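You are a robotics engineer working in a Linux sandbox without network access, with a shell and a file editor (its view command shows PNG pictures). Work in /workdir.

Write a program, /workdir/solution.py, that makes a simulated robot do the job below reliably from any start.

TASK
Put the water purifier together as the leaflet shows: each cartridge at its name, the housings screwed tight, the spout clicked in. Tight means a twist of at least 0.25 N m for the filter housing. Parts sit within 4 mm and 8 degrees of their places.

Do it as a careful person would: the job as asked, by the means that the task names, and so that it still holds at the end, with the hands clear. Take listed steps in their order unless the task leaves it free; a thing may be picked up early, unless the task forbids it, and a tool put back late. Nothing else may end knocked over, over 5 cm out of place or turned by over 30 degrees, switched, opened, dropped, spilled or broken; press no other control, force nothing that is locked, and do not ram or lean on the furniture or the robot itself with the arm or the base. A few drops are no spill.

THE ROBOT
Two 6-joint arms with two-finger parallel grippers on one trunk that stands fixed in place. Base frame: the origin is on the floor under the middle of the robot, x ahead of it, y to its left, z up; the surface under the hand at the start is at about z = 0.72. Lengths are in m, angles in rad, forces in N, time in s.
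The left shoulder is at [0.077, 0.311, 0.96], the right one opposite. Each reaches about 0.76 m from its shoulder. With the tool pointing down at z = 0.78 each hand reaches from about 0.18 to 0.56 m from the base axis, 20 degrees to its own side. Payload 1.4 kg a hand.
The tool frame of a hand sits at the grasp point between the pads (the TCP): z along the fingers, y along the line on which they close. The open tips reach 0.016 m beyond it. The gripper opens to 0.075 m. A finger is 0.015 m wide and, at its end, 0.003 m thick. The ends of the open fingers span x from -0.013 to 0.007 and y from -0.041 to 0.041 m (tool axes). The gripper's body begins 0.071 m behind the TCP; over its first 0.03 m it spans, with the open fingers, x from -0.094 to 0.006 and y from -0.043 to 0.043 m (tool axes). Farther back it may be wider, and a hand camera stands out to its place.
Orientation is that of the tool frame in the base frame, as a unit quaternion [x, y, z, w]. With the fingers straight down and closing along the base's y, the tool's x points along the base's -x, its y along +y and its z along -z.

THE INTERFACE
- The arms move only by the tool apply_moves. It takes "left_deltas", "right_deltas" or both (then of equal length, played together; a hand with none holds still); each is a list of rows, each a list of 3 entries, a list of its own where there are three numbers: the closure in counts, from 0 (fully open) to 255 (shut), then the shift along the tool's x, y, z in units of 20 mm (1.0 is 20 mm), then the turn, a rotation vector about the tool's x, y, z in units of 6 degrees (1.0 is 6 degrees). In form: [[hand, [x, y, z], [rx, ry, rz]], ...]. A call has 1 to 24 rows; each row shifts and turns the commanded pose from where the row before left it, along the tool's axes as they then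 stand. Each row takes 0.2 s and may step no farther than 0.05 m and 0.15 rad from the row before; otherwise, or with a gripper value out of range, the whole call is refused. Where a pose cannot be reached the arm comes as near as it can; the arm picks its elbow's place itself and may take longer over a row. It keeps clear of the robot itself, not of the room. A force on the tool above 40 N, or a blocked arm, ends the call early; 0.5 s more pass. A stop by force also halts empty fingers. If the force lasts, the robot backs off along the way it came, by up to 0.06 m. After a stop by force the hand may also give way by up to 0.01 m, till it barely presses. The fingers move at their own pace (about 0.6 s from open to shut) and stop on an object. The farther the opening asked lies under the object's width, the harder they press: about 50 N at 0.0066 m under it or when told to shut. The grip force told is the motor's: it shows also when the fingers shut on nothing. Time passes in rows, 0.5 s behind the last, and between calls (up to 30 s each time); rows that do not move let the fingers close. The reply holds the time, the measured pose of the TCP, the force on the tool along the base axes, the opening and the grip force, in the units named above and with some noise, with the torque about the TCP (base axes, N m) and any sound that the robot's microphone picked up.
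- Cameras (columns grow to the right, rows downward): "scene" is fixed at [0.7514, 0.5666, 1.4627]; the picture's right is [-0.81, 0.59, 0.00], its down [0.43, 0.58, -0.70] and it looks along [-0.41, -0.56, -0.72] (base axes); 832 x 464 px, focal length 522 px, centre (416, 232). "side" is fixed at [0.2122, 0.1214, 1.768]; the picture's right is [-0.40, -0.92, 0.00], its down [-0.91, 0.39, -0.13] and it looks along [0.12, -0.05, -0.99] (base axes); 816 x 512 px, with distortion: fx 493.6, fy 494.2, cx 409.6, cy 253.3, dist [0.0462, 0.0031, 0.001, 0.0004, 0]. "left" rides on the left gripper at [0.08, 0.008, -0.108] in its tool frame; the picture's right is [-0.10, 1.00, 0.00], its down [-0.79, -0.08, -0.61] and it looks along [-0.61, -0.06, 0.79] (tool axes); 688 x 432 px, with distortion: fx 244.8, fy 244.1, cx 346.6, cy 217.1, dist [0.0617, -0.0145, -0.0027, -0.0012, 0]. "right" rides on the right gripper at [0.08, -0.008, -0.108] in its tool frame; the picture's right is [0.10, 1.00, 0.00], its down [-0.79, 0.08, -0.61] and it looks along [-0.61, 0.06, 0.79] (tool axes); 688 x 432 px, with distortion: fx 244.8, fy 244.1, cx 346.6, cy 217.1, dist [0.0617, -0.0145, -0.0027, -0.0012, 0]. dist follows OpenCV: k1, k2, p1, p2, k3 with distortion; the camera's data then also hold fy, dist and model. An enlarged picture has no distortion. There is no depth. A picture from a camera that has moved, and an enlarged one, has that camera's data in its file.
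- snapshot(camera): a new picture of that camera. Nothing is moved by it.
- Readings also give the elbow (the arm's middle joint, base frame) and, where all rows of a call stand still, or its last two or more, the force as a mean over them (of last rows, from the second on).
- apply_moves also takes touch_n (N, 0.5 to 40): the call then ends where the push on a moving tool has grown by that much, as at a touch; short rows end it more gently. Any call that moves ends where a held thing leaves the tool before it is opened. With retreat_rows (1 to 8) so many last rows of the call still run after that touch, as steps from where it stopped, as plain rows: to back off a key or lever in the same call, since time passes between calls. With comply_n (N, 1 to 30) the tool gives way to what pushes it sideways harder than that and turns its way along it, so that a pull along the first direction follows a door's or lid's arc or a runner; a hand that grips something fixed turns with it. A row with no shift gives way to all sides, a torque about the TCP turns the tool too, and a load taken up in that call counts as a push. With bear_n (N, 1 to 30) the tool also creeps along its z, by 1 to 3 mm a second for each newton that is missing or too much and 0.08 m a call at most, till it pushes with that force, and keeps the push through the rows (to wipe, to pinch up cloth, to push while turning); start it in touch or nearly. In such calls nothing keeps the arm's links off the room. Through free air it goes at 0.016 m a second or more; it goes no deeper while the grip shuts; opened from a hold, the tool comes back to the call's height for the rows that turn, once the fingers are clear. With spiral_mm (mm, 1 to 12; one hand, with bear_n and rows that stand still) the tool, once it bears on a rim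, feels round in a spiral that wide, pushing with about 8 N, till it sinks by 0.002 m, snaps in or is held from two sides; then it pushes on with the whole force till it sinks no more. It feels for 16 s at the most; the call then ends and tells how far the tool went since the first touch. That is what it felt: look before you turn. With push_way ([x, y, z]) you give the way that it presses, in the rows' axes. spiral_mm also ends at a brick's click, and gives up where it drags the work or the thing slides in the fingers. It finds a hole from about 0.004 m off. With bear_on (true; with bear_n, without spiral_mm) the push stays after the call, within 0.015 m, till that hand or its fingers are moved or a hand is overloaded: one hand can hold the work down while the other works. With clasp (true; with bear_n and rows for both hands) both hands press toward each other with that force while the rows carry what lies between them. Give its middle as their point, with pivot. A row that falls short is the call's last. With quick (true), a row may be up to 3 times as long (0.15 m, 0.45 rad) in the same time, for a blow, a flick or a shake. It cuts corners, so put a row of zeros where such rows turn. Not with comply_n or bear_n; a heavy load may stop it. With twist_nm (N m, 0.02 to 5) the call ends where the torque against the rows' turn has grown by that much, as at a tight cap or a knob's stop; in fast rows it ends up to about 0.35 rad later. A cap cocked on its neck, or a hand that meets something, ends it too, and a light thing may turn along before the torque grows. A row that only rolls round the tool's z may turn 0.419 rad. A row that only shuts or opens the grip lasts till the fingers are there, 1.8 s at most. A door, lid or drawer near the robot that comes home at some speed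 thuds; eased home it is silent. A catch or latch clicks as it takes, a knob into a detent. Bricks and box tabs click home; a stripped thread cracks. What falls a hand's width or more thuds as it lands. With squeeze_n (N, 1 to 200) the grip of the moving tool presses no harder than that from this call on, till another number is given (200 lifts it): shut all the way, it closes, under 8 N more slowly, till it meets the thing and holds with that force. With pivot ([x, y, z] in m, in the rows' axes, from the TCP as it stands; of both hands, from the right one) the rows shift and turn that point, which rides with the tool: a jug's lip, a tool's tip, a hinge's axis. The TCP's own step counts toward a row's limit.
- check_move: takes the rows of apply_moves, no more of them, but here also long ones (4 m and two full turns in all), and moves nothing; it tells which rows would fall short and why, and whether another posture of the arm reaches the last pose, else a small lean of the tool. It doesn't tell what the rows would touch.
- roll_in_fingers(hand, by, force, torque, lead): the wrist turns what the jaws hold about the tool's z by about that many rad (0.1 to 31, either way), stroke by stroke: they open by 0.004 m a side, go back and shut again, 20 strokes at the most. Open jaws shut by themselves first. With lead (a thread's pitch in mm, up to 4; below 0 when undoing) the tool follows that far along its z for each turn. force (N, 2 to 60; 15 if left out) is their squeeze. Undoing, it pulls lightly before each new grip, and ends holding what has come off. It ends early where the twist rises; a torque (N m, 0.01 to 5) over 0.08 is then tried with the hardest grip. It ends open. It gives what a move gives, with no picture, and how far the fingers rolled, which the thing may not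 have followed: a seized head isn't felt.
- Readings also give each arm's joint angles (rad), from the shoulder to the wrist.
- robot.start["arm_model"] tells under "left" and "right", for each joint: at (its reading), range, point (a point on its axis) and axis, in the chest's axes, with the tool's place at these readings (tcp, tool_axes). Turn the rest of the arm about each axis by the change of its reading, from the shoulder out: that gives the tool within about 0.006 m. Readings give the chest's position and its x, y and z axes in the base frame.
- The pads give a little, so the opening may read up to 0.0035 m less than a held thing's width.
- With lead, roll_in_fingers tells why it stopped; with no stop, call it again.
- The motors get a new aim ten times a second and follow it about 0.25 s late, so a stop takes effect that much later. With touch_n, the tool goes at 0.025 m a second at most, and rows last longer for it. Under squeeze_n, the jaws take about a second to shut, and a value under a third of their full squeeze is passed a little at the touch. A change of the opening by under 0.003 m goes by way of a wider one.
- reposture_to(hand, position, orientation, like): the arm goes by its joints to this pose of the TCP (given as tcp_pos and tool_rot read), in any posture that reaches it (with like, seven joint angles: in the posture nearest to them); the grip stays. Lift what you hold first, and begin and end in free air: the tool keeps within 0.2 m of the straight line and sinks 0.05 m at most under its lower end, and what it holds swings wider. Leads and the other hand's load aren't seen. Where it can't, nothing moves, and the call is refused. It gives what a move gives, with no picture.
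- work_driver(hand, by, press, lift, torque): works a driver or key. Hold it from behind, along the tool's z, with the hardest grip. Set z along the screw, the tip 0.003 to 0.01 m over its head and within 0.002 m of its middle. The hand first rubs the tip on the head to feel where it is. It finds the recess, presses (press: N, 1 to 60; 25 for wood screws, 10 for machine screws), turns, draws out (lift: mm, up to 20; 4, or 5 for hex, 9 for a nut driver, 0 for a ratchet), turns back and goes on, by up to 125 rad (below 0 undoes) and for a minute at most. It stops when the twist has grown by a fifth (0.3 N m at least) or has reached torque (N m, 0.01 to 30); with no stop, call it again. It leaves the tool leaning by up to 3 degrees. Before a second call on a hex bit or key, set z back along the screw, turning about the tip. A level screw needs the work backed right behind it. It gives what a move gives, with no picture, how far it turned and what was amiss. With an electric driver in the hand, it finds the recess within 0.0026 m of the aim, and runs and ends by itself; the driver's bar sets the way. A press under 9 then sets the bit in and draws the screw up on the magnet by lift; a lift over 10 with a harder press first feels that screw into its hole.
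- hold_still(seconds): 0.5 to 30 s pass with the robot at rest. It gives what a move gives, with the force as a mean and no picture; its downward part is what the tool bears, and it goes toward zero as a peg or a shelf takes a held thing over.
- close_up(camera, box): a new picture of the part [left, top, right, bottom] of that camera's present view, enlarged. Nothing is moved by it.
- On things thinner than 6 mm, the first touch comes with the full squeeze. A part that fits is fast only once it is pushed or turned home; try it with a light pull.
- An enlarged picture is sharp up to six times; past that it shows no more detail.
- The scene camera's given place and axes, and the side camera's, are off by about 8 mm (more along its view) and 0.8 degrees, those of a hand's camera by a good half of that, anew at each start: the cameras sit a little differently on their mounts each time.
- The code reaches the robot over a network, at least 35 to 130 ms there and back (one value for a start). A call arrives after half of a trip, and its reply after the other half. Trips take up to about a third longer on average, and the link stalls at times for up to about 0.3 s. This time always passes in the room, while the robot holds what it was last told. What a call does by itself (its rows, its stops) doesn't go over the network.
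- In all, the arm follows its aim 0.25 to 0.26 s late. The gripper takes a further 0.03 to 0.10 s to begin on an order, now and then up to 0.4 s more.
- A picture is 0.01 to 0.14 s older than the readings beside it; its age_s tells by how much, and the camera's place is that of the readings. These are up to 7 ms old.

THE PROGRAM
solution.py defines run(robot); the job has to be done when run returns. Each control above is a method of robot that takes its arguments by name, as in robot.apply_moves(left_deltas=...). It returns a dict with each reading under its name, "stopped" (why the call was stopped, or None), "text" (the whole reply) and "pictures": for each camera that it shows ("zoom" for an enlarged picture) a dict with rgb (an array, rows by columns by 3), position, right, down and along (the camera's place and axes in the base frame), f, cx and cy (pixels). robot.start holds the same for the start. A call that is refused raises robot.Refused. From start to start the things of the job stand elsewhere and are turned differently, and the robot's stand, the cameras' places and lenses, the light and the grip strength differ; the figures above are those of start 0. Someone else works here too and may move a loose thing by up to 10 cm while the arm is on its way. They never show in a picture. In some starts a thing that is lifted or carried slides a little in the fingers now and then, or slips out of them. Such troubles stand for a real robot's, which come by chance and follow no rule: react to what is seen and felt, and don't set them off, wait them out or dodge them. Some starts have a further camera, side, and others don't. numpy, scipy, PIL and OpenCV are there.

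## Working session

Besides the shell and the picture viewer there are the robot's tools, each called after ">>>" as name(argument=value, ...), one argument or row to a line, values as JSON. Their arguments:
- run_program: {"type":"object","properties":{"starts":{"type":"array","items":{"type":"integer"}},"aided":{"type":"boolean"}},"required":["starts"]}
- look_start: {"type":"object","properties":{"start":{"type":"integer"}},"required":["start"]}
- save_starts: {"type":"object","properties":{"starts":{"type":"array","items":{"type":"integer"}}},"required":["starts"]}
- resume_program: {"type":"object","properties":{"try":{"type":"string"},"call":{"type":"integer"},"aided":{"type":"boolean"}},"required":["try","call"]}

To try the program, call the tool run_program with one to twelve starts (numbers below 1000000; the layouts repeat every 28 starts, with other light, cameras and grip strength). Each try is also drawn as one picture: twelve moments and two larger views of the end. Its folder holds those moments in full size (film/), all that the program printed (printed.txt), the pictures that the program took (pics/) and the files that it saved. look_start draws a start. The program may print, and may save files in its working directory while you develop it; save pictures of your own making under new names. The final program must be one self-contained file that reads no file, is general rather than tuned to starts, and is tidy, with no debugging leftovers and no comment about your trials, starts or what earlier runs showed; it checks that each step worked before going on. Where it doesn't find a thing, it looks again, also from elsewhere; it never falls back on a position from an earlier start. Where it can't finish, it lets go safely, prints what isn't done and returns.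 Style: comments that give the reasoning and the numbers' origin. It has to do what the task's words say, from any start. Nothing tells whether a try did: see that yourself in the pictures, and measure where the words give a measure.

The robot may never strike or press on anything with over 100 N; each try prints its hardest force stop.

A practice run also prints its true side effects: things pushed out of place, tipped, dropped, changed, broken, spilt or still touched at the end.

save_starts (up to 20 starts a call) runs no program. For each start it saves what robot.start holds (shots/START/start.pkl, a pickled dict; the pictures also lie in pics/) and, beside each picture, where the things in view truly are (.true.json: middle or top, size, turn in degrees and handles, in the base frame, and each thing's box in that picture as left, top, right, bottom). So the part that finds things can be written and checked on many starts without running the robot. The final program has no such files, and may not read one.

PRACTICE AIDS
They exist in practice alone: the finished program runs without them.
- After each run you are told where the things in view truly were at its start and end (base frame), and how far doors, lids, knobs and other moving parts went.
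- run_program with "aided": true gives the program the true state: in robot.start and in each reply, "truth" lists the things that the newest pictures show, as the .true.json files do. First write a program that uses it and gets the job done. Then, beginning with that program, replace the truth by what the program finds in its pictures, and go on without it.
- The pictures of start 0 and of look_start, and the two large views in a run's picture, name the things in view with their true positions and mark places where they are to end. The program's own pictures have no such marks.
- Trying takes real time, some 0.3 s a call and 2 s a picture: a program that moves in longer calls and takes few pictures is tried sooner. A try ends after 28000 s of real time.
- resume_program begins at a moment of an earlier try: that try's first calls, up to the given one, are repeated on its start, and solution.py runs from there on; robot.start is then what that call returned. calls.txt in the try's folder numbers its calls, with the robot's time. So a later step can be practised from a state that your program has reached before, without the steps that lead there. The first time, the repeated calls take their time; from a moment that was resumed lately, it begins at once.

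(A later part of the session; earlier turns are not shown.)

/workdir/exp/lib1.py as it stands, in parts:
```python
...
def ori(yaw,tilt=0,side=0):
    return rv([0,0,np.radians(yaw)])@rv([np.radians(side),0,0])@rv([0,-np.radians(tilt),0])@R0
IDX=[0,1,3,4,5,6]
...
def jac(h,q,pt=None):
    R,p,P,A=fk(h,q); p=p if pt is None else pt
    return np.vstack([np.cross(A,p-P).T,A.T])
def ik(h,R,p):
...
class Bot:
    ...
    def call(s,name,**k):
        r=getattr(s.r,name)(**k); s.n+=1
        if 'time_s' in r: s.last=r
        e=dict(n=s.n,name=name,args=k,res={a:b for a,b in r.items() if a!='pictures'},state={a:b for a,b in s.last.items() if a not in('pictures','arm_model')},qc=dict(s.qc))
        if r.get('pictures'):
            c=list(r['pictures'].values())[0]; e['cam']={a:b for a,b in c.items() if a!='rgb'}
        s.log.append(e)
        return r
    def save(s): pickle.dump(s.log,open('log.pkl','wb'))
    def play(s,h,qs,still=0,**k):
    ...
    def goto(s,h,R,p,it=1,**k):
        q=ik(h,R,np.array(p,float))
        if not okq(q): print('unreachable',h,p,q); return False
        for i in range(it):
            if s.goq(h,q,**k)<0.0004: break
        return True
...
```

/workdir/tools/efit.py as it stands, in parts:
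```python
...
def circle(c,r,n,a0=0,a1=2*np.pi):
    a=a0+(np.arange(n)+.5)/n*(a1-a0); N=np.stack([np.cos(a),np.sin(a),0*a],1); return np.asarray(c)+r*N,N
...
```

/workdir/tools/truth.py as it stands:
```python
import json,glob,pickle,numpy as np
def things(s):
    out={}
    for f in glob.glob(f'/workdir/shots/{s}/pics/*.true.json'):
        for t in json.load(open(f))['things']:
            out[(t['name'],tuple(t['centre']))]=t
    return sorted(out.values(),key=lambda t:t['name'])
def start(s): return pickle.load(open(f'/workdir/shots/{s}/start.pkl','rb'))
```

View /workdir/view/a.png

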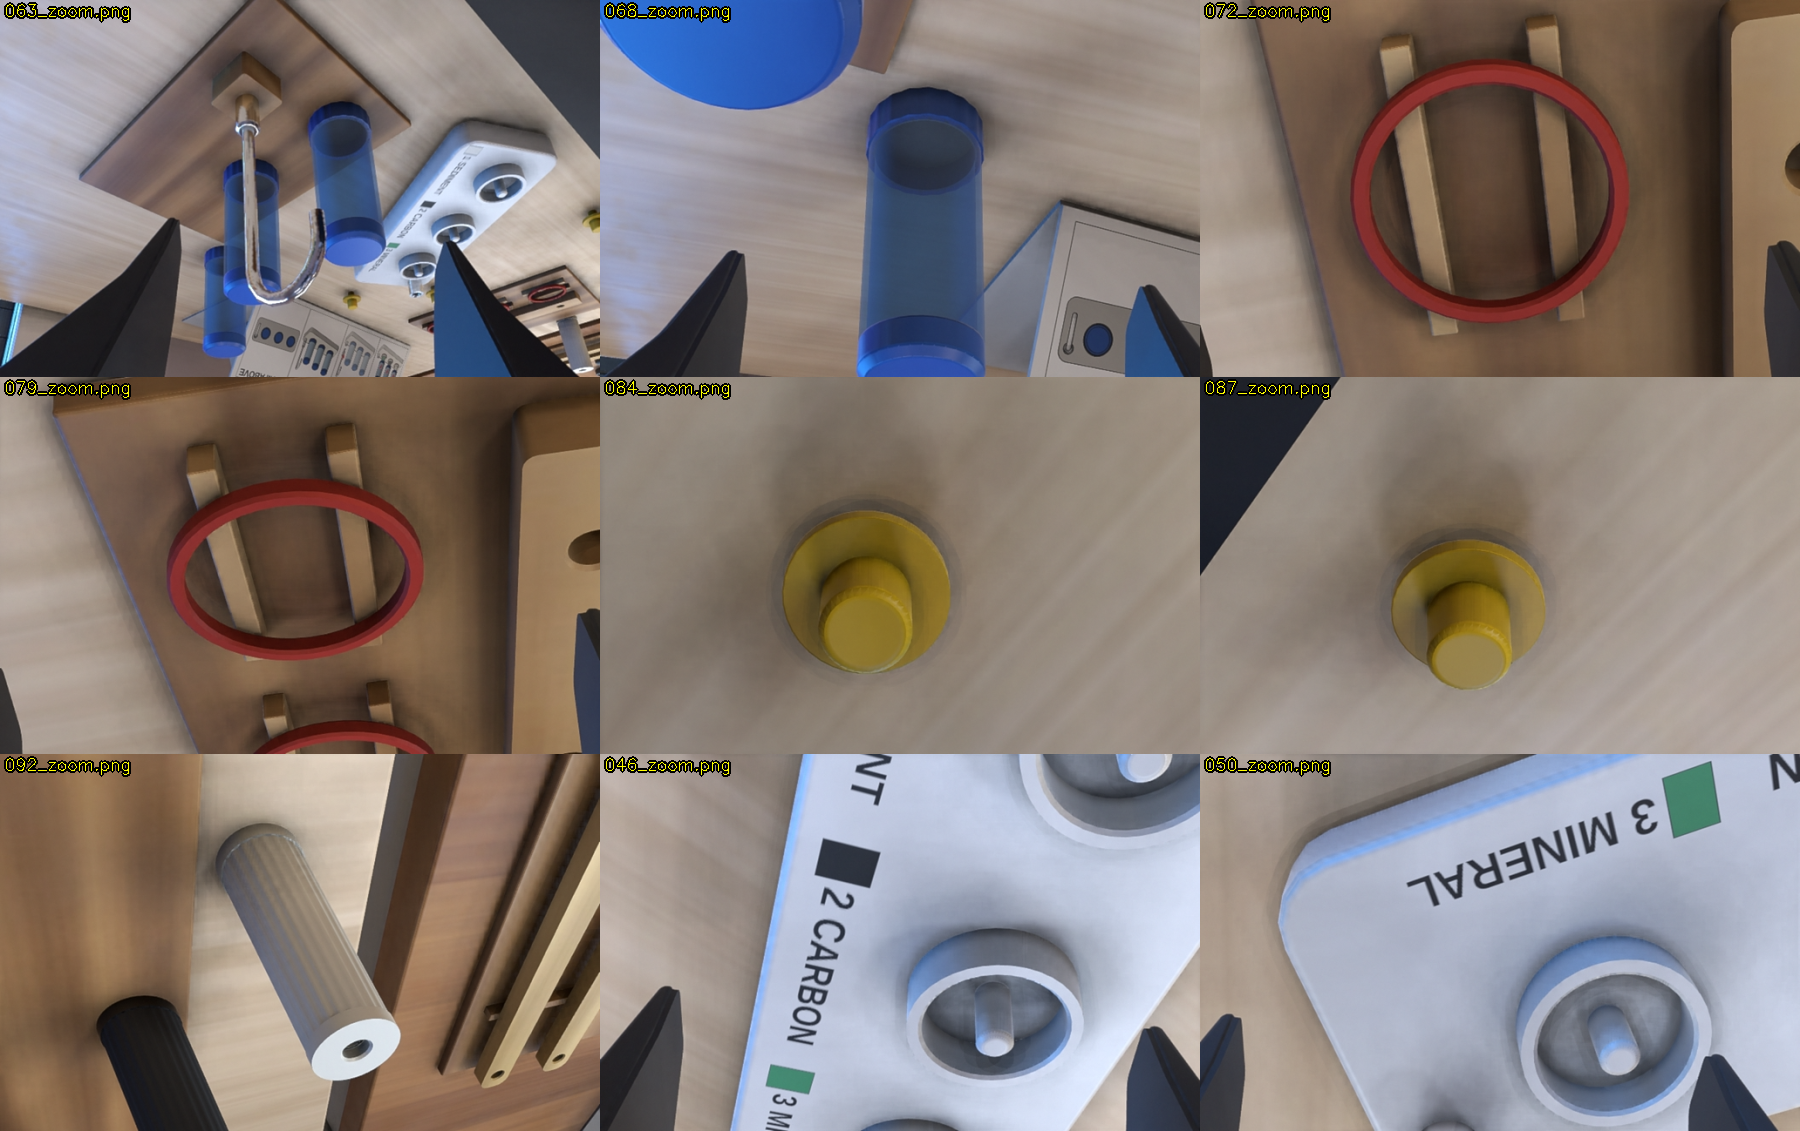

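View /workdir/view/b.png

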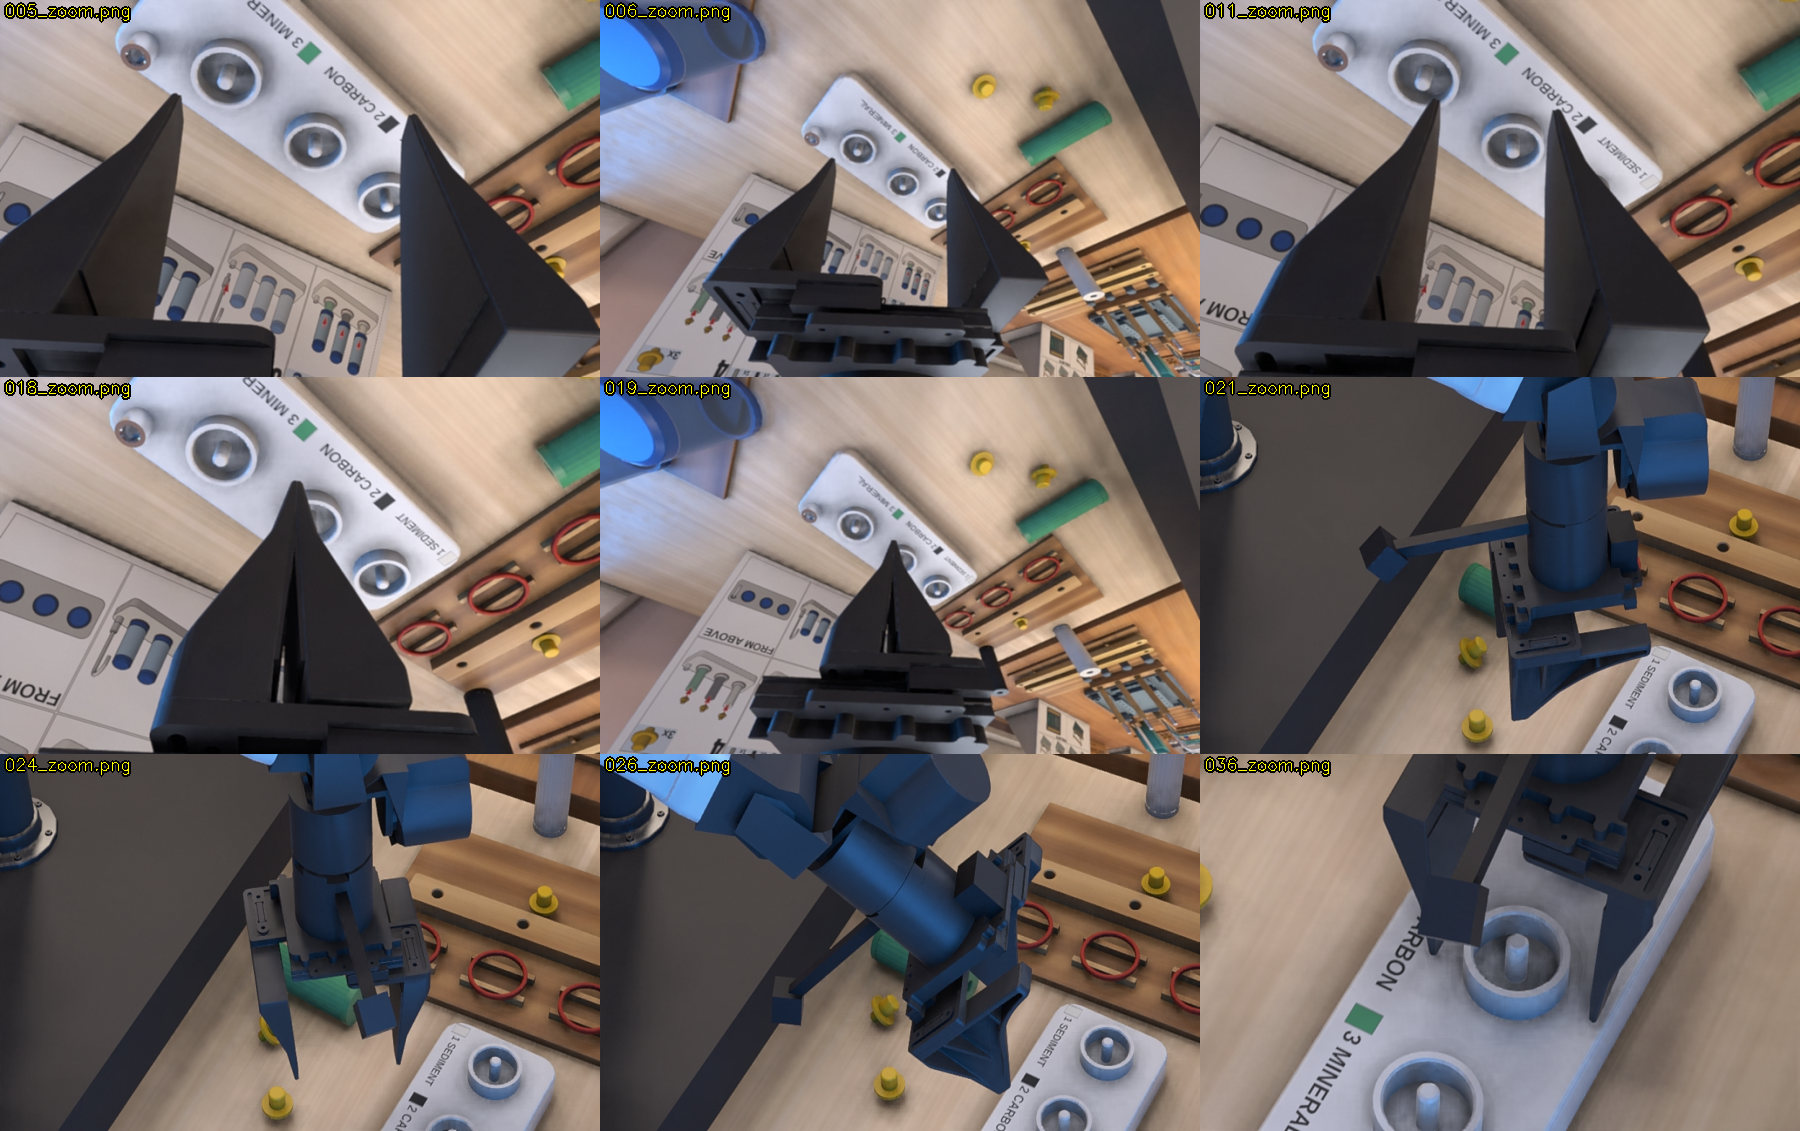

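```bash
cd /workdir; cat > tools/maps.py <<'E'
import sys,numpy as np,cv2
sys.path.insert(0,'/workdir/tools')
from truth import *
S=330
def P(x,y): return (int((0.68-y)*S),int((0.82-x)*S))
ims=[]
for s in range(14):
    im=np.full((int(.8*S),int(1.36*S),3),255,np.uint8)
    for sy in(.3,-.3):
        cv2.circle(im,P(.06,sy),int(.47*S),(200,200,200),1); cv2.circle(im,P(.06,sy),int(.6*S),(230,230,230),1); cv2.circle(im,P(.06,sy),3,0,-1)
    T=things(s)
    for t in sorted(T,key=lambda t:'board' not in t['name']):
        n=t['name']; c=t['centre']; sz=t['size']; a=np.radians(t['yaw'])
        col={'carb':(0,0,0),'end ':(0,200,230),'filt':(220,100,0),'mine':(0,160,0),'seal':(0,0,220),'sedi':(170,170,170)}.get(n[:4],(60,110,160))
        if 'base' in n: col=(200,0,200)
        R=np.array([[np.cos(a),-np.sin(a)],[np.sin(a),np.cos(a)]])
        pts=np.array([P(*(c[:2]+R@[i*sz[0]/2,j*sz[1]/2])) for i,j in((1,1),(1,-1),(-1,-1),(-1,1))])
        if n[:4] in('carb','end ','filt','mine','seal','sedi') and t['tilt']<20: cv2.circle(im,P(*c[:2]),int(sz[0]/2*S),col,-1 if n[:4]!='seal' else 2)
        elif n[:4] in('carb','end ','filt','mine','sedi'): cv2.fillPoly(im,[pts],col); cv2.line(im,P(*c[:2]),P(*(c[:2]+R@[.05,0])),(0,0,255),1)
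        else: cv2.polylines(im,[pts],True,col,1)
        if 'base' in n: cv2.circle(im,P(*(c[:2]+R@[.121,.032])),3,col,-1); [cv2.circle(im,P(*(c[:2]+R@[x,.008])),7,col,1) for x in(-.098,-.014,.07)]
        if 'spout' in n: cv2.circle(im,P(*c[:2]),4,(255,0,255),-1)
    cv2.putText(im,str(s),(4,20),0,.7,0,2); cv2.rectangle(im,(0,0),(im.shape[1]-1,im.shape[0]-1),0,1); ims.append(im)
    print(s,[(t['name'][:8],t['centre'],t['size'],t['yaw'],t['tilt']) for t in T if t['tilt']>20])
ims+=[np.zeros_like(ims[0])]*2
cv2.imwrite('view/a.png',np.vstack([np.hstack(ims[i:i+4]) for i in range(0,16,4)]))
E
python3 tools/maps.py
```

```text
0 []
1 [('filter h', [0.68, -0.405, 0.746], [0.054, 0.054, 0.132], 102.0, 91), ('mineral ', [0.316, 0.35, 0.737], [0.035, 0.035, 0.1], -1.0, 90)]
2 [('carbon c', [0.53, 0.41, 0.737], [0.035, 0.035, 0.1], 89.0, 90)]
3 [('filter h', [0.593, -0.129, 0.747], [0.054, 0.054, 0.132], -61.0, 91)]
4 [('end plug', [0.538, 0.263, 0.733], [0.028, 0.028, 0.027], -176.0, 57), ('filter h', [0.344, -0.315, 0.747], [0.054, 0.054, 0.132], -165.0, 91)]
5 []
6 []
7 [('end plug', [0.208, 0.014, 0.732], [0.028, 0.028, 0.027], 129.0, 49), ('mineral ', [0.221, 0.074, 0.738], [0.035, 0.035, 0.1], 82.0, 90)]
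8 [('filter h', [0.484, -0.125, 0.747], [0.054, 0.054, 0.132], 176.0, 91), ('filter h', [0.546, -0.107, 0.747], [0.054, 0.054, 0.132], -8.0, 91)]
9 []
10 [('filter h', [0.276, -0.076, 0.746], [0.054, 0.054, 0.132], -179.0, 91), ('filter h', [0.57, -0.13, 0.746], [0.054, 0.054, 0.132], -5.0, 91), ('mineral ', [0.221, 0.421, 0.737], [0.035, 0.035, 0.1], 85.0, 90)]
11 []
12 [('filter h', [0.364, -0.208, 0.746], [0.054, 0.054, 0.132], 173.0, 91), ('filter h', [0.654, -0.439, 0.747], [0.054, 0.054, 0.132], 65.0, 91), ('sediment', [0.531, 0.352, 0.738], [0.035, 0.035, 0.1], -91.0, 90)]
13 [('filter h', [0.316, -0.222, 0.746], [0.054, 0.054, 0.132], 22.0, 91)]
```

View /workdir/view/a.png

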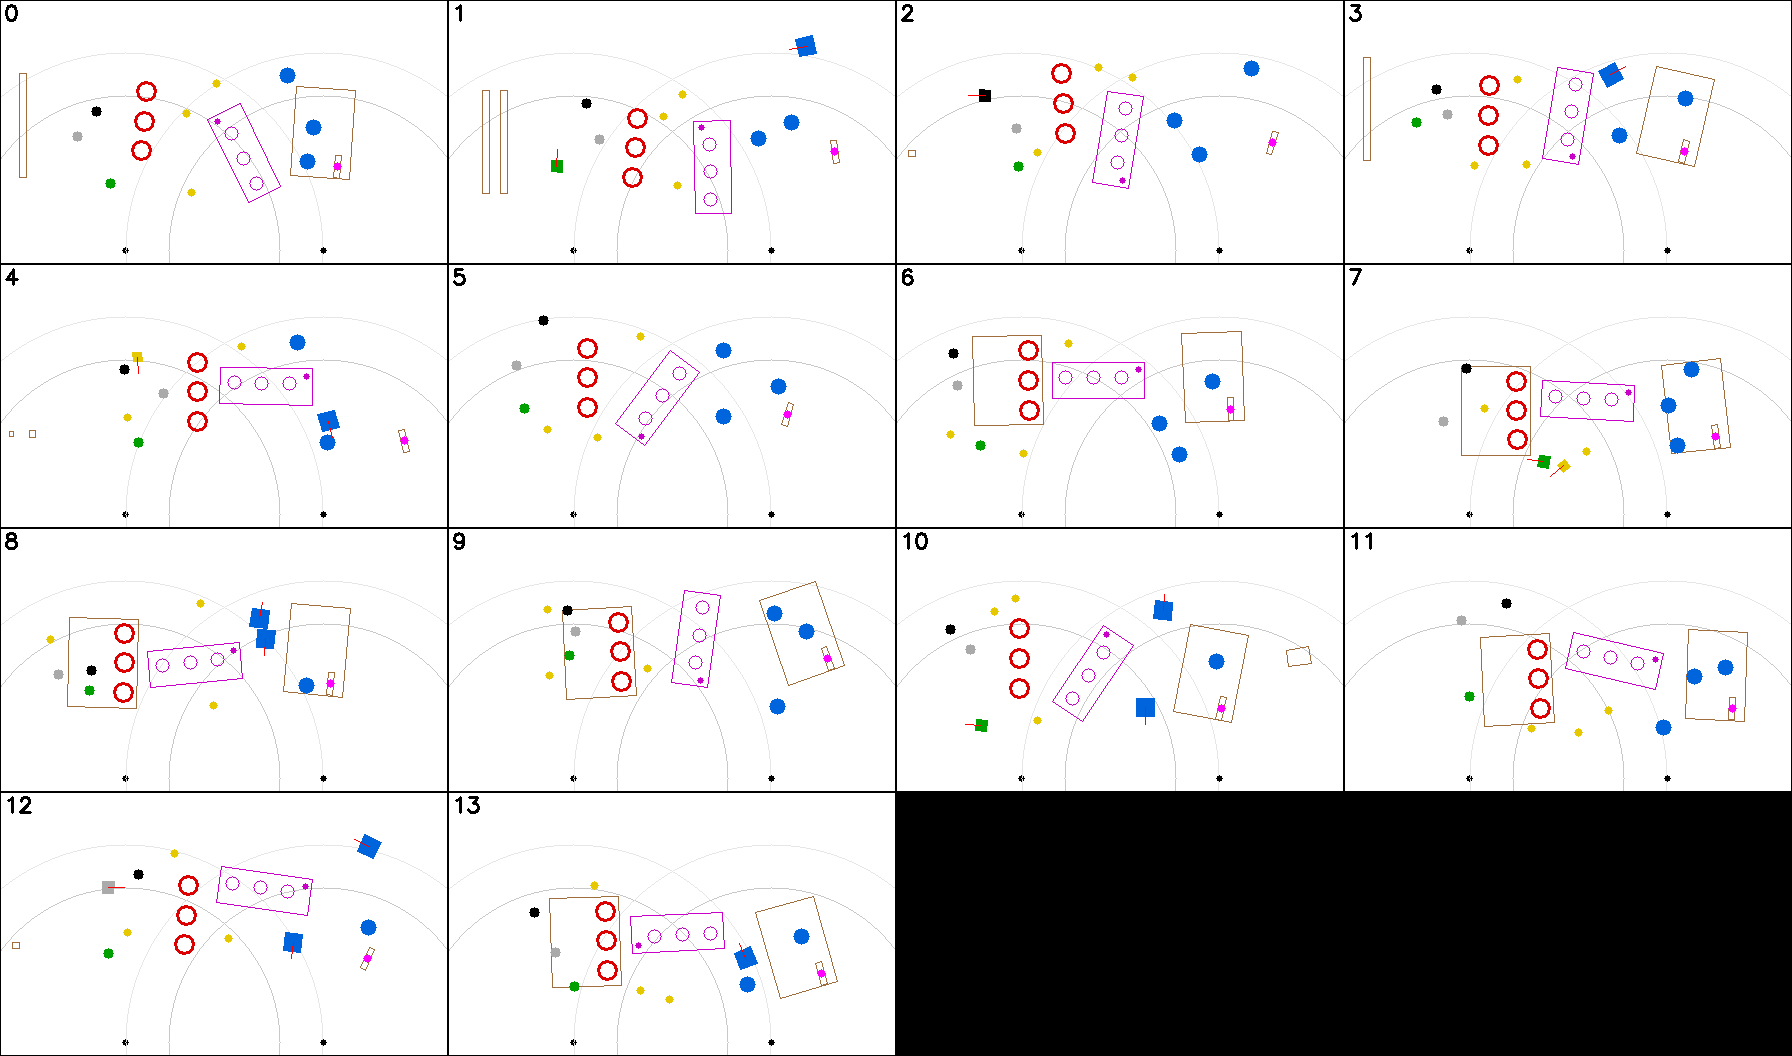

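```bash
cd /workdir; cat > exp/e4.py <<'E'
def run(robot):
    b=Bot(robot); h='right'
    b.goto('left',ori(0),[.25,.45,1.0])
    b.goto(h,ori(35,15),[.36,-.05,.98]); 
    def show(tag):
        print(b.n,tag,'lag',np.round((b.qc[h]-b.q(h))*1e3,1),'dq',np.round((b.q(h)-show.q)*1e3,1),'F',b.last[h+'_wrist_force']); show.q=b.q(h)
    show.q=b.q(h)
    q=ik(h,ori(35,15),np.array([.40,-.03,.93]))
    D=np.array([.007,.024,.02,.016,.012,.016])
    b.play(h,[b.qc[h]+(q-b.qc[h])*k/4 for k in(1,2,3,4)],2); show('go')
    for sg in(1,-1):
        s=np.array([1,1,-1,1,1,1])*sg
        b.play(h,[b.qc[h]+s*.03,b.qc[h]+s*.06]); show('big')
        b.play(h,[b.qc[h]]); show('still')
        b.call('hold_still',seconds=8); show('8s')
        for i in range(10): b.play(h,[b.qc[h]+s*.0015]); show('1.5')
        for i in range(4): b.play(h,[b.qc[h]+s*.005]); show('5')
        for i in range(3): b.play(h,[b.qc[h]+s*.015]); show('15')
        for i in range(2): b.play(h,[b.qc[h]+s*.005*k for k in(1,2,3)]); show('3x5')
    rng=np.random.default_rng(0)
    for rep in(1,2):
      for i in range(4):
        qd=q+rng.normal(size=6)*.006; n=24//rep
        b.play(h,[qd+(-1)**k*D*(2.0-1.4*k/(n-2)) if k<n-1 else qd for k in range(n) for _ in range(rep)]); show('dither%d'%rep)
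    for amp in(1.2,1.5,1.8):
      for sg in(1,1,-1,-1):
        q0=b.q(h); b.play(h,[q0+sg*D*amp,q0]); show('pulse%.1f'%(amp*sg))
    b.save()
E
cat exp/lib1.py exp/e4.py > solution.py
```

```text
(no output)
```

>>> run_program(
  starts=[7],
  aided=true,
)

```text
start 7: the program crashed; ended at 58 s after 48 calls; force stops 0; side effects: none; picture: runs/008_start7/film.png
truly, at the start (base frame, m): purifier base middle [0.405, -0.059, 0.745], turned -93.0 degrees; seal ring middle [0.287, 0.155, 0.738], turned -90.0 degrees; sediment cartridge middle [0.344, 0.377, 0.77], turned -95.0 degrees; end plug middle [0.251, -0.056, 0.733], turned -115.0 degrees; seal ring middle [0.375, 0.156, 0.738], turned -90.0 degrees; carbon cartridge middle [0.502, 0.309, 0.778], turned 40.0 degrees; end plug middle [0.208, 0.014, 0.732], turned 129.0 degrees; seal ring middle [0.465, 0.156, 0.738], turned -90.0 degrees; mineral cartridge middle [0.221, 0.074, 0.738], turned 82.0 degrees; end plug middle [0.383, 0.254, 0.741], turned 70.0 degrees; filter housing middle [0.269, -0.331, 0.794], turned -134.0 degrees; filter housing middle [0.392, -0.302, 0.794], turned 141.0 degrees; filter housing middle [0.5, -0.372, 0.794], turned 89.0 degrees; purifier spout middle [0.297, -0.447, 0.834], turned -84.0 degrees; cartridge board middle [0.375, 0.22, 0.731], turned -90.0 degrees; housing board middle [0.389, -0.387, 0.736], turned -84.0 degrees
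truly, at the end (base frame, m): purifier base middle [0.405, -0.059, 0.745], turned -93.0 degrees; seal ring middle [0.287, 0.155, 0.738], turned -90.0 degrees; sediment cartridge middle [0.344, 0.377, 0.77], turned -95.0 degrees; end plug middle [0.251, -0.056, 0.733], turned -115.0 degrees; seal ring middle [0.375, 0.156, 0.738], turned -90.0 degrees; carbon cartridge middle [0.502, 0.309, 0.778], turned 40.0 degrees; end plug middle [0.208, 0.014, 0.732], turned 129.0 degrees; seal ring middle [0.465, 0.156, 0.738], turned -90.0 degrees; mineral cartridge middle [0.221, 0.074, 0.738], turned 82.0 degrees; end plug middle [0.383, 0.254, 0.741], turned 70.0 degrees; filter housing middle [0.269, -0.331, 0.794], turned -134.0 degrees; filter housing middle [0.392, -0.302, 0.794], turned 141.0 degrees; filter housing middle [0.5, -0.372, 0.794], turned 89.0 degrees; purifier spout middle [0.297, -0.447, 0.834], turned -84.0 degrees; water purifier leaflet middle [0.656, -0.012, 0.853], turned -84.0 degrees; side rail middle [0.39, 0.511, 0.742], turned 0.0 degrees
34.    8.6 -16.3 -21.4 -19.1] dq [-0.8 -1.  10.6 -8.9 -1.6 -0.1] F [5.1, 7.0, 0.3]
34 1.5 lag [-12.  -34.6   9.  -14.2 -22.9 -18.6] dq [-0.1 -0.9  1.1 -3.6 -0.  -2. ] F [4.8, 6.0, 0.9]
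35 1.5 lag [-12.7 -35.8  10.5 -15.9 -21.3 -17.1] dq [-0.8 -0.3 -0.   0.2 -3.1 -3. ] F [4.7, 6.0, 0.4]
36 1.5 lag [ -8.4 -33.6  10.2 -12.6 -15.8 -14.7] dq [-5.8 -3.7  1.8 -4.8 -7.1 -4. ] F [5.0, 6.5, 0.8]
37 1.5 lag [ -9.7 -35.1  11.8 -14.1 -17.  -16.2] dq [-0.2 -0.  -0.  -0.  -0.3  0.1] F [4.3, 5.9, 1.5]
38 1.5 lag [-10.3 -36.6  13.1 -15.8 -18.8 -15.6] dq [-0.9 -0.   0.2  0.2  0.3 -2.1] F [4.1, 5.7, 1.2]
39 5 lag [-11.5 -36.   11.8 -17.8 -21.7 -17.7] dq [-3.8 -5.6  6.3 -3.  -2.1 -3. ] F [4.7, 6.8, 1.1]
40 5 lag [ -7.5 -36.6  12.2 -17.2 -16.7 -15.7] dq [ -9.   -4.4   4.6  -5.6 -10.   -7. ] F [4.0, 5.7, 1.7]
41 5 lag [-10.1 -41.7  17.5 -21.8 -19.5 -15.7] dq [-2.4  0.1 -0.3 -0.4 -2.2 -4.9] F [2.9, 4.1, 0.0]
42 5 lag [ -8.1 -32.9  10.6 -16.5 -15.4 -14.7] dq [ -7.  -13.8  11.8 -10.3  -9.   -6. ] F [5.1, 6.2, 1.2]
43 15 lag [ -7.1 -40.3  23.5 -27.9 -18.5 -17.7] dq [-16.   -7.5   2.1  -3.5 -12.  -12. ] F [6.2, 4.8, 1.2]
44 15 lag [ -7.1 -37.4  18.  -24.  -17.9 -11.6] dq [-14.9 -18.   20.5 -18.9 -15.6 -21.1] F [5.3, 5.3, 1.3]
45 15 lag [ -8.3 -35.2  17.5 -23.9 -22.8 -17.7] dq [-13.8 -17.1  15.5 -15.1 -10.1  -9. ] F [5.1, 4.7, 1.3]
46 3x5 lag [-10.  -37.1  16.7 -22.2 -18.5 -12.7] dq [-13.3 -13.1  15.8 -16.7 -19.3 -19.9] F [5.3, 4.6, 1.5]
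47 3x5 lag [ -7.5 -36.   17.9 -21.8 -15.7 -16.7] dq [-17.5 -16.1  13.9 -15.4 -17.8 -11.1] F [5.8, 5.0, 1.3]
Traceback (most recent call last):
  File "solution.py", line 122, in run
    b.play(h,[qd+(-1)**k*D*(2.0-1.4*k/(n-2)) if k<n-1 else qd for k in range(n) for _ in range(rep)]); show('dither%d'%rep)
    ~~~~~~^^^^^^^^^^^^^^^^^^^^^^^^^^^^^^^^^^^^^^^^^^^^^^^^^^^^^^^^^^^^^^^^^^^^^^^^^^^^^^^^^^^^^^^^^^^
  File "solution.py", line 61, in play
    r=s.call('apply_moves',**{h+'_deltas':rows[:24]},**k); rows=rows[24:]
  File "solution.py", line 45, in call
    r=getattr(s.r,name)(**k); s.n+=1
Refused: row 2 steps farther than a row can; nothing moved
```

```bash
cd /workdir; cut -c1-125 runs/008_start7/printed.txt | sed -n 3,34p; cat runs/008_start7/calls.txt | sed -n 5,12p | cut -c1-200
```

```text
3 go lag [ -7.9  23.3 -23.9 -21.1  -0.5  -9.7] dq [-16.9 157.  -51.7 -94.7  -1.  -19. ] F [-5.4, -3.4, -1.5]
4 big lag [  2.   26.6 -29.6  24.5  21.1  20.4] dq [ 50.1  56.7 -54.4  14.4  38.4  29.9] F [-5.1, -5.0, -2.6]
5 still lag [  2.4  26.2 -26.9  19.3  15.9  17.4] dq [-0.4  0.4 -2.7  5.1  5.2  3. ] F [-5.6, -6.0, -0.9]
6 8s lag [  1.3  24.1 -22.8  17.5  14.4  17.3] dq [ 1.1  2.1 -4.1  1.8  1.6  0.1] F [-5.2, -4.7, -2.0]
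7 1.5 lag [  2.8  25.6 -24.2  19.1  15.9  13.8] dq [-0.   0.  -0.1 -0.1  0.   5. ] F [-4.9, -4.9, -2.1]
8 1.5 lag [  4.1  26.4 -24.9  19.8  17.5  13.3] dq [ 0.2  0.7 -0.8  0.8 -0.1  2. ] F [-5.4, -4.3, -3.0]
9 1.5 lag [  5.4  27.9 -26.3  21.4  19.   14.8] dq [ 0.1  0.  -0.1 -0.1 -0.1  0. ] F [-5.2, -5.6, -2.7]
10 1.5 lag [  7.1  29.  -26.9  22.1  20.5  14.3] dq [-0.1  0.4 -0.8  0.8  0.1  2. ] F [-4.1, -5.7, -2.6]
11 1.5 lag [  5.2  26.  -22.3  19.3  13.1  13.8] dq [ 3.3  4.5 -6.1  4.3  8.9  2. ] F [-5.1, -5.9, -2.8]
12 1.5 lag [  6.7  27.3 -23.1  19.7  13.6  15.2] dq [ 0.   0.2 -0.7  1.1  1.   0. ] F [-4.7, -5.4, -1.6]
13 1.5 lag [  7.9  29.2 -25.3  22.3  15.2  16.7] dq [ 0.2 -0.3  0.7 -1.1 -0.1  0. ] F [-2.8, -4.3, -2.3]
14 1.5 lag [  7.   30.7 -26.   22.6  16.1  17.4] dq [ 2.5 -0.  -0.8  1.2  0.6  0.9] F [-4.0, -3.6, -2.1]
15 1.5 lag [  8.7  24.  -19.5  16.5  17.5  16.9] dq [-0.3  8.2 -8.   7.6  0.1  2. ] F [-3.7, -4.9, -1.9]
16 1.5 lag [  8.5  24.6 -20.8  16.9  19.3  16.3] dq [ 1.7  0.9 -0.3  1.1 -0.3  2.1] F [-3.9, -4.9, -1.9]
17 5 lag [  7.6  22.7 -19.6  18.9  15.3  16.3] dq [ 6.   6.9 -6.2  2.9  9.   5. ] F [-3.9, -4.9, -2.4]
18 5 lag [  3.8  24.4 -19.7  18.   13.6  14.3] dq [ 8.8  3.3 -4.9  5.9  6.7  7.1] F [-5.2, -5.4, -1.3]
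19 5 lag [  7.1  29.7 -25.3  23.2  14.5  15.3] dq [ 1.7 -0.3  0.7 -0.1  4.1  4. ] F [-3.3, -4.3, -0.6]
20 5 lag [  7.   22.8 -14.8  17.7  16.5  15.3] dq [  5.1  12.  -15.5  10.5   3.    5. ] F [-4.5, -4.2, -1.3]
21 15 lag [  4.5  23.1 -19.1  18.8  17.3  18.3] dq [ 17.5  14.7 -10.7  13.8  14.2  12. ] F [-5.6, -5.7, -1.9]
22 15 lag [  5.   22.5 -17.8  18.8  18.5  12.3] dq [ 14.4  15.6 -16.3  15.   13.8  21. ] F [-4.7, -5.6, -1.7]
23 15 lag [  5.1  29.1 -26.6  23.6  17.5  15.3] dq [15.   8.4 -6.3 10.2 16.  12. ] F [-4.4, -5.9, -1.9]
24 3x5 lag [  2.9  28.7 -27.1  23.4  13.2  12.4] dq [ 17.2  15.4 -14.4  15.3  19.3  17.9] F [-3.7, -5.8, -1.7]
25 3x5 lag [  7.1  31.  -31.7  26.7  16.4  13.3] dq [ 10.8  12.7 -10.5  11.7  11.7  14.1] F [-4.4, -6.4, -1.7]
26 big lag [ -5.6 -30.3  13.8 -21.7 -22.7 -21.7] dq [-47.3   1.3  14.5 -11.6 -20.9 -25. ] F [3.4, 5.0, 0.8]
27 still lag [ -5.3 -30.1  14.4 -19.1 -15.8 -13.7] dq [-0.3 -0.2 -0.6 -2.5 -6.9 -8. ] F [3.0, 4.0, 0.4]
28 8s lag [ -4.5 -28.2  12.2 -18.  -15.3 -13.7] dq [-0.7 -1.9  2.2 -1.2 -0.5  0.1] F [2.9, 4.8, 1.1]
29 1.5 lag [ -5.8 -29.7  13.6 -19.6 -16.9 -13.2] dq [-0.2 -0.   0.1  0.1  0.1 -2. ] F [4.2, 4.6, 1.1]
30 1.5 lag [ -6.9 -30.7  14.6 -20.6 -18.5 -14.7] dq [-0.4 -0.5  0.5 -0.5  0.1 -0. ] F [3.7, 4.9, -0.2]
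31 1.5 lag [ -8.4 -32.   16.2 -22.2 -20.  -16.2] dq [ 0.  -0.2 -0.1  0.1  0.  -0. ] F [4.0, 4.0, 0.6]
32 1.5 lag [ -9.9 -33.5  17.7 -23.7 -21.5 -17.7] dq [0. 0. 0. 0. 0. 0.] F [3.6, 4.3, 0.4]
33 1.5 lag [-10.6 -34.    8.6 -16.3 -21.4 -19.1] dq [-0.8 -1.  10.6 -8.9 -1.6 -0.1] F [5.1, 7.0, 0.3]
34 1.5 lag [-12.  -34.6   9.  -14.2 -22.9 -18.6] dq [-0.1 -0.9  1.1 -3.6 -0.  -2. ] F [4.8, 6.0, 0.9]
5 7.9 s apply_moves
6 16.5 s hold_still
7 17.3 s apply_moves
8 18.0 s apply_moves
9 18.8 s apply_moves
10 19.6 s apply_moves
11 20.4 s apply_moves
12 21.2 s apply_moves
```

```bash
cd /workdir; cat > exp/e4.py <<'E'
def run(robot):
    b=Bot(robot); h='right'
    b.goto(h,ori(35,15),[.36,-.05,.98]); 
    def show(tag):
        print(b.n,tag,'lag',np.round((b.qc[h]-b.q(h))*1e3,1),'dq',np.round((b.q(h)-show.q)*1e3,1)); show.q=b.q(h)
    show.q=b.q(h)
    q=ik(h,ori(35,15),np.array([.40,-.03,.93]))
    D=np.array([.006,.031,.02,.02,.016,.015]); C=np.array([0,-.004,-.004,0,0,0])
    b.play(h,[b.qc[h]+(q-b.qc[h])*k/4 for k in(1,2,3,4)],2); show('go')
    rng=np.random.default_rng(0); s=np.array([1,1,-1,1,1,1])
    for rep,n in((1,24),(2,12)):
      for i in range(4):
        qd=q+rng.normal(size=6)*.006
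        b.play(h,[qd+C+(-1)**k*s*D*(1.9-1.2*k/(n-2)) if k<n-1 else qd+C for k in range(n) for _ in range(rep)],quick=True); show('dither%d'%rep)
    for amp in(1.3,1.6,1.9):
      for sg in(1,1,-1,-1):
        q0=b.q(h)+C; b.play(h,[q0+sg*s*D*amp,q0],quick=True); show('pulse%.1f'%(amp*sg))
    for a in(.03,.06):
      for i in range(5):
        qd=q+rng.normal(size=6)*.006
        b.play(h,[qd+C-s*(D+a),qd+C-s*(D+a),qd+C+s*D],2,quick=True); show('runup%.2f'%a)
    b.save()
E
cat exp/lib1.py exp/e4.py > solution.py
```

```text
(no output)
```

>>> run_program(
  starts=[7],
  aided=true,
)

```text
start 7: the program ran to its end; ended at 74 s after 32 calls; force stops 0; side effects: none; picture: runs/009_start7/film.png
truly, at the start (base frame, m): purifier base middle [0.405, -0.059, 0.745], turned -93.0 degrees; seal ring middle [0.287, 0.155, 0.738], turned -90.0 degrees; sediment cartridge middle [0.344, 0.377, 0.77], turned -95.0 degrees; end plug middle [0.251, -0.056, 0.733], turned -115.0 degrees; seal ring middle [0.375, 0.156, 0.738], turned -90.0 degrees; carbon cartridge middle [0.502, 0.309, 0.778], turned 40.0 degrees; end plug middle [0.208, 0.014, 0.732], turned 129.0 degrees; seal ring middle [0.465, 0.156, 0.738], turned -90.0 degrees; mineral cartridge middle [0.221, 0.074, 0.738], turned 82.0 degrees; end plug middle [0.383, 0.254, 0.741], turned 70.0 degrees; filter housing middle [0.269, -0.331, 0.794], turned -134.0 degrees; filter housing middle [0.392, -0.302, 0.794], turned 141.0 degrees; filter housing middle [0.5, -0.372, 0.794], turned 89.0 degrees; purifier spout middle [0.297, -0.447, 0.834], turned -84.0 degrees; cartridge board middle [0.375, 0.22, 0.731], turned -90.0 degrees; housing board middle [0.389, -0.387, 0.736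], turned -84.0 degrees
truly, at the end (base frame, m): purifier base middle [0.405, -0.059, 0.745], turned -93.0 degrees; seal ring middle [0.287, 0.155, 0.738], turned -90.0 degrees; sediment cartridge middle [0.344, 0.377, 0.77], turned -95.0 degrees; end plug middle [0.251, -0.056, 0.733], turned -115.0 degrees; seal ring middle [0.375, 0.156, 0.738], turned -90.0 degrees; carbon cartridge middle [0.502, 0.309, 0.778], turned 40.0 degrees; end plug middle [0.208, 0.014, 0.732], turned 129.0 degrees; seal ring middle [0.465, 0.156, 0.738], turned -90.0 degrees; mineral cartridge middle [0.221, 0.074, 0.738], turned 82.0 degrees; end plug middle [0.383, 0.254, 0.741], turned 70.0 degrees; filter housing middle [0.269, -0.331, 0.794], turned -134.0 degrees; filter housing middle [0.392, -0.302, 0.794], turned 141.0 degrees; filter housing middle [0.5, -0.372, 0.794], turned 89.0 degrees; purifier spout middle [0.297, -0.447, 0.834], turned -84.0 degrees; cartridge board middle [0.375, 0.22, 0.731], turned -90.0 degrees; water purifier leaflet middle [0.656, -0.012, 0.853], turned -84.0 degrees
 -0.2 -2.1 -8.  -0.8 -2.1]
5 dither1 lag [ -4.3  -5.1 -11.6   0.3  -3.6  -1.7] dq [-16.9   0.3  -4.6   0.2  -0.4  -2.9]
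6 dither1 lag [ 1.4 -1.9 -2.4  3.  -5.5 -0.6] dq [10.7  4.4 -2.5  9.9  1.1  3. ]
7 dither2 lag [-2.7 -1.2 -9.1  2.6 -3.2 -1.4] dq [  7.1  -6.4   3.  -13.4  -1.    0. ]
8 dither2 lag [-1.8 -2.6 -6.3  1.4 -0.3  1.4] dq [-12.4  -0.4   0.7  10.    1.1  -2. ]
9 dither2 lag [ -2.3  -1.5 -10.9   5.6  -2.3  -0.6] dq [ 2.6 -0.6 10.2  1.6 -6.9  9. ]
10 dither2 lag [ -3.3  -0.8 -12.7   4.5  -3.6   0. ] dq [13.   4.8 -1.3 -9.8 17.6  2.1]
11 pulse1.3 lag [-0.  -3.7 -4.7  1.1 -0.   0. ] dq [ 0.  -0.3  0.7 -1.1  0.  -0. ]
12 pulse1.3 lag [ 0.2 -4.  -4.  -0.  -0.1 -2. ] dq [-0.2 -0.   0.   0.   0.1  2. ]
13 pulse-1.3 lag [ 0.1 -3.6 -8.5  2.3 -0.  -0. ] dq [-0.1 -0.4  4.5 -2.3  0.   0. ]
14 pulse-1.3 lag [-0.2 -4.  -4.  -0.   0.1 -0. ] dq [ 0.2 -0.   0.   0.  -0.1  0. ]
15 pulse1.6 lag [-1.9 -4.6 -4.4  0.  -3.  -1. ] dq [ 1.9  0.6  0.4 -0.   3.   1. ]
16 pulse1.6 lag [ 0.3 -5.3 -3.9  0.3 -2.1 -4. ] dq [-0.3  1.3 -0.1 -0.3  2.1  4. ]
17 pulse-1.6 lag [ 0.2 -3.7 -5.5  3.4 -0.1  2. ] dq [-0.2 -0.3  1.5 -3.4  0.1 -2. ]
18 pulse-1.6 lag [  0.4  -1.  -10.    5.   -0.2   2. ] dq [-0.4 -3.   6.  -5.   0.2 -2. ]
19 pulse1.9 lag [-0.1 -9.7 -0.4 -2.9 -3.  -4. ] dq [ 0.1  5.7 -3.6  2.9  3.   4. ]
20 pulse1.9 lag [ -0.1 -10.1   1.3  -4.2  -2.   -2. ] dq [ 0.1  6.1 -5.3  4.2  2.   2. ]
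21 pulse-1.9 lag [ 0.9 -1.2 -5.3  2.2  2.4  3.9] dq [-0.9 -2.8  1.3 -2.2 -2.4 -3.9]
22 pulse-1.9 lag [ 0.3 -1.9 -4.   0.6  0.9  3. ] dq [-0.3 -2.1 -0.  -0.6 -0.9 -3. ]
23 runup0.03 lag [  4.8  30.5 -37.7  29.5  10.8  11.1] dq [  0.6  -2.    0.2  -2.8 -14.2  -5.9]
24 runup0.03 lag [  1.4  27.8 -31.6  27.1  10.3  13.3] dq [-15.1  -2.8  -5.6  13.9  -6.6 -10.1]
25 runup0.03 lag [  2.1  25.1 -28.7  24.2  12.6  10.7] dq [ 4.4 -6.7  4.9 -4.3  6.8  5.1]
26 runup0.03 lag [  4.3  29.3 -30.8  24.3  10.9  11.4] dq [ 10.   10.8  -4.5 -10.3   0.    5. ]
27 runup0.03 lag [  2.7  26.  -27.3  23.4  11.3  11. ] dq [-1.9 -8.4  3.6  6.2 -4.7  1.9]
28 runup0.06 lag [ -1.8  20.9 -19.   17.5  10.3  12.7] dq [ -1.2  20.8 -18.1  10.    2.7 -13.9]
29 runup0.06 lag [ -3.8  20.2 -20.6  19.8   9.6  13.5] dq [-6.  -7.5  4.   9.3 -1.6 15.9]
30 runup0.06 lag [ -3.5  21.8 -22.   21.3  11.9  11.5] dq [  5.6   4.1  -4.7 -13.7   3.8  -1.9]
31 runup0.06 lag [ -3.1  18.8 -21.6  17.8  12.5   9.2] dq [  2.3 -10.   -5.8  -0.4   0.9   2. ]
32 runup0.06 lag [ -1.8  17.7 -20.9  17.1  11.5  15.9] dq [-3.3 -1.9 12.5  1.4 -6.3 -8.9]
```

```bash
cd /workdir; export OMP_NUM_THREADS=1; cat > tools/stiff.py <<'E'
import sys,pickle; sys.path.insert(0,'/workdir/exp')
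from lib1 import *
for run in ['009_start7','007_start7','006_start0','005_start35','005_start63']:
  L=pickle.load(open(f'/workdir/runs/{run}/log.pkl','rb'))
  for h in('right','left'):
    A=[];B=[];Q=[]
    for l in L[1:]:
        if l['name']!='apply_moves' or h+'_deltas' not in l['args'] or 'reach' in l['res']['text']: continue
        r=l['res']; q=np.array(r[h+'_joint angles'])[IDX]
        A.append(l['qc'][h]-q); B.append(-jac(h,q).T@np.r_[r[h+'_wrist_force'],r[h+'_torque']]); Q.append(q)
    if len(A)<4: continue
    A=np.array(A);B=np.array(B); out=[]
    for j in range(6):
        p=np.polyfit(A[:,j],B[:,j],1); out.append(np.r_[p,np.std(B[:,j]-np.polyval(p,A[:,j]))])
    print(run,h,len(A)); print(np.array(out).T)
    print('  +',[round(float(np.median(A[A[:,j]>.003,j]))*1e3,1) if (A[:,j]>.003).any() else None for j in range(6)],' -',[round(float(np.median(A[A[:,j]<-.003,j]))*1e3,1) if (A[:,j]<-.003).any() else None for j in range(6)])
E
python3 tools/stiff.py; python3 - <<'E'
import pickle
L=pickle.load(open('/workdir/runs/009_start7/log.pkl','rb'))
print(L[-1]['res']['text'])
E
```

```text
009_start7 right 32
[[ 25.3483 -30.2721  89.1394 -36.2998  -2.4718   3.4148]
 [  0.0167  -0.2577   0.4012  -0.3222   0.0186   0.0177]
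 [  0.2176   0.2393   0.4972   0.6761   0.0869   0.0445]]
  + [5.9, 25.3, None, 19.1, 11.1, 11.3]  - [-3.7, -4.4, -11.5, -11.7, -3.9, -5.9]
007_start7 right 23
[[14.5927 39.779  52.7084  6.4835  8.4402  6.2587]
 [ 0.0347 -0.1769 -0.0505 -0.0197  0.0447  0.0137]
 [ 0.2258  0.8367  0.4042  0.7112  0.1355  0.0646]]
  + [5.0, 17.0, 11.9, 22.4, 18.8, 13.9]  - [-5.7, -28.6, -18.5, -16.9, -11.2, -11.4]
006_start0 right 41
[[ 16.0503  -6.4197  55.9714 -12.9958   0.0804   0.938 ]
 [  0.0596  -0.1856   0.0165   0.0086  -0.0407   0.0066]
 [  0.2075   0.576    0.6852   0.9834   0.1121   0.0817]]
  + [6.0, 23.2, 20.8, 16.0, 15.4, 14.2]  - [-12.9, -28.3, -20.1, -20.5, -12.2, -13.0]
006_start0 left 7
[[ 0.7702 -3.449   6.3081 -3.544  -0.3448  0.4034]
 [-0.1343  0.062  -0.0684 -0.1537  0.0677 -0.0142]
 [ 0.0529  0.3295  0.8159  0.4675  0.0942  0.0773]]
  + [6.4, 23.7, 19.2, 68.2, 13.6, 30.4]  - [-10.3, -30.2, -25.5, -37.5, -269.6, -16.0]
time_s: 74.1
left_tcp_pos: [0.3132, 0.1255, 0.952]
left_tool_rot: [0.005, 1.0, 0.002, 0.013]
left_wrist_force: [0.0, -0.3, -0.3]
left_mean force: [-0.12, -0.35, -0.01]
left_torque: [0.01, 0.01, 0.0]
left_opening: 0.0749
left_finger_force: 0.0
left_joint angles: [0.539, 0.262, 0.0, 1.634, 1.225, 1.587, 0.531]
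left_elbow: [0.1343, 0.2521, 1.214]
right_tcp_pos: [0.3985, -0.0272, 0.9283]
right_tool_rot: [-0.3, 0.945, 0.04, 0.124]
right_wrist_force: [-4.6, -3.5, -2.3]
right_mean force: [-5.12, -4.25, -1.93]
right_torque: [0.08, -0.03, 0.05]
right_opening: 0.075
right_finger_force: 0.0
right_joint angles: [0.677, 0.572, 0.0, 1.278, 1.03, 1.587, 0.061]
right_elbow: [0.1877, -0.1995, 1.1824]
right joints allow a turn about the tool's z of: [1.92, -0.349]
chest position: [0.0, 0.0001, 0.9602]
chest axes: [[1.0, 0.0, 0.0], [0.0, 1.0, 0.0], [0.0, 0.0, 1.0]]Traceback (most recent call last):
  File "/workdir/tools/stiff.py", line 10, in <module>
    A.append(l['qc'][h]-q); B.append(-jac(h,q).T@np.r_[r[h+'_wrist_force'],r[h+'_torque']]); Q.append(q)
             ~^^^^^^
KeyError: 'qc'
```

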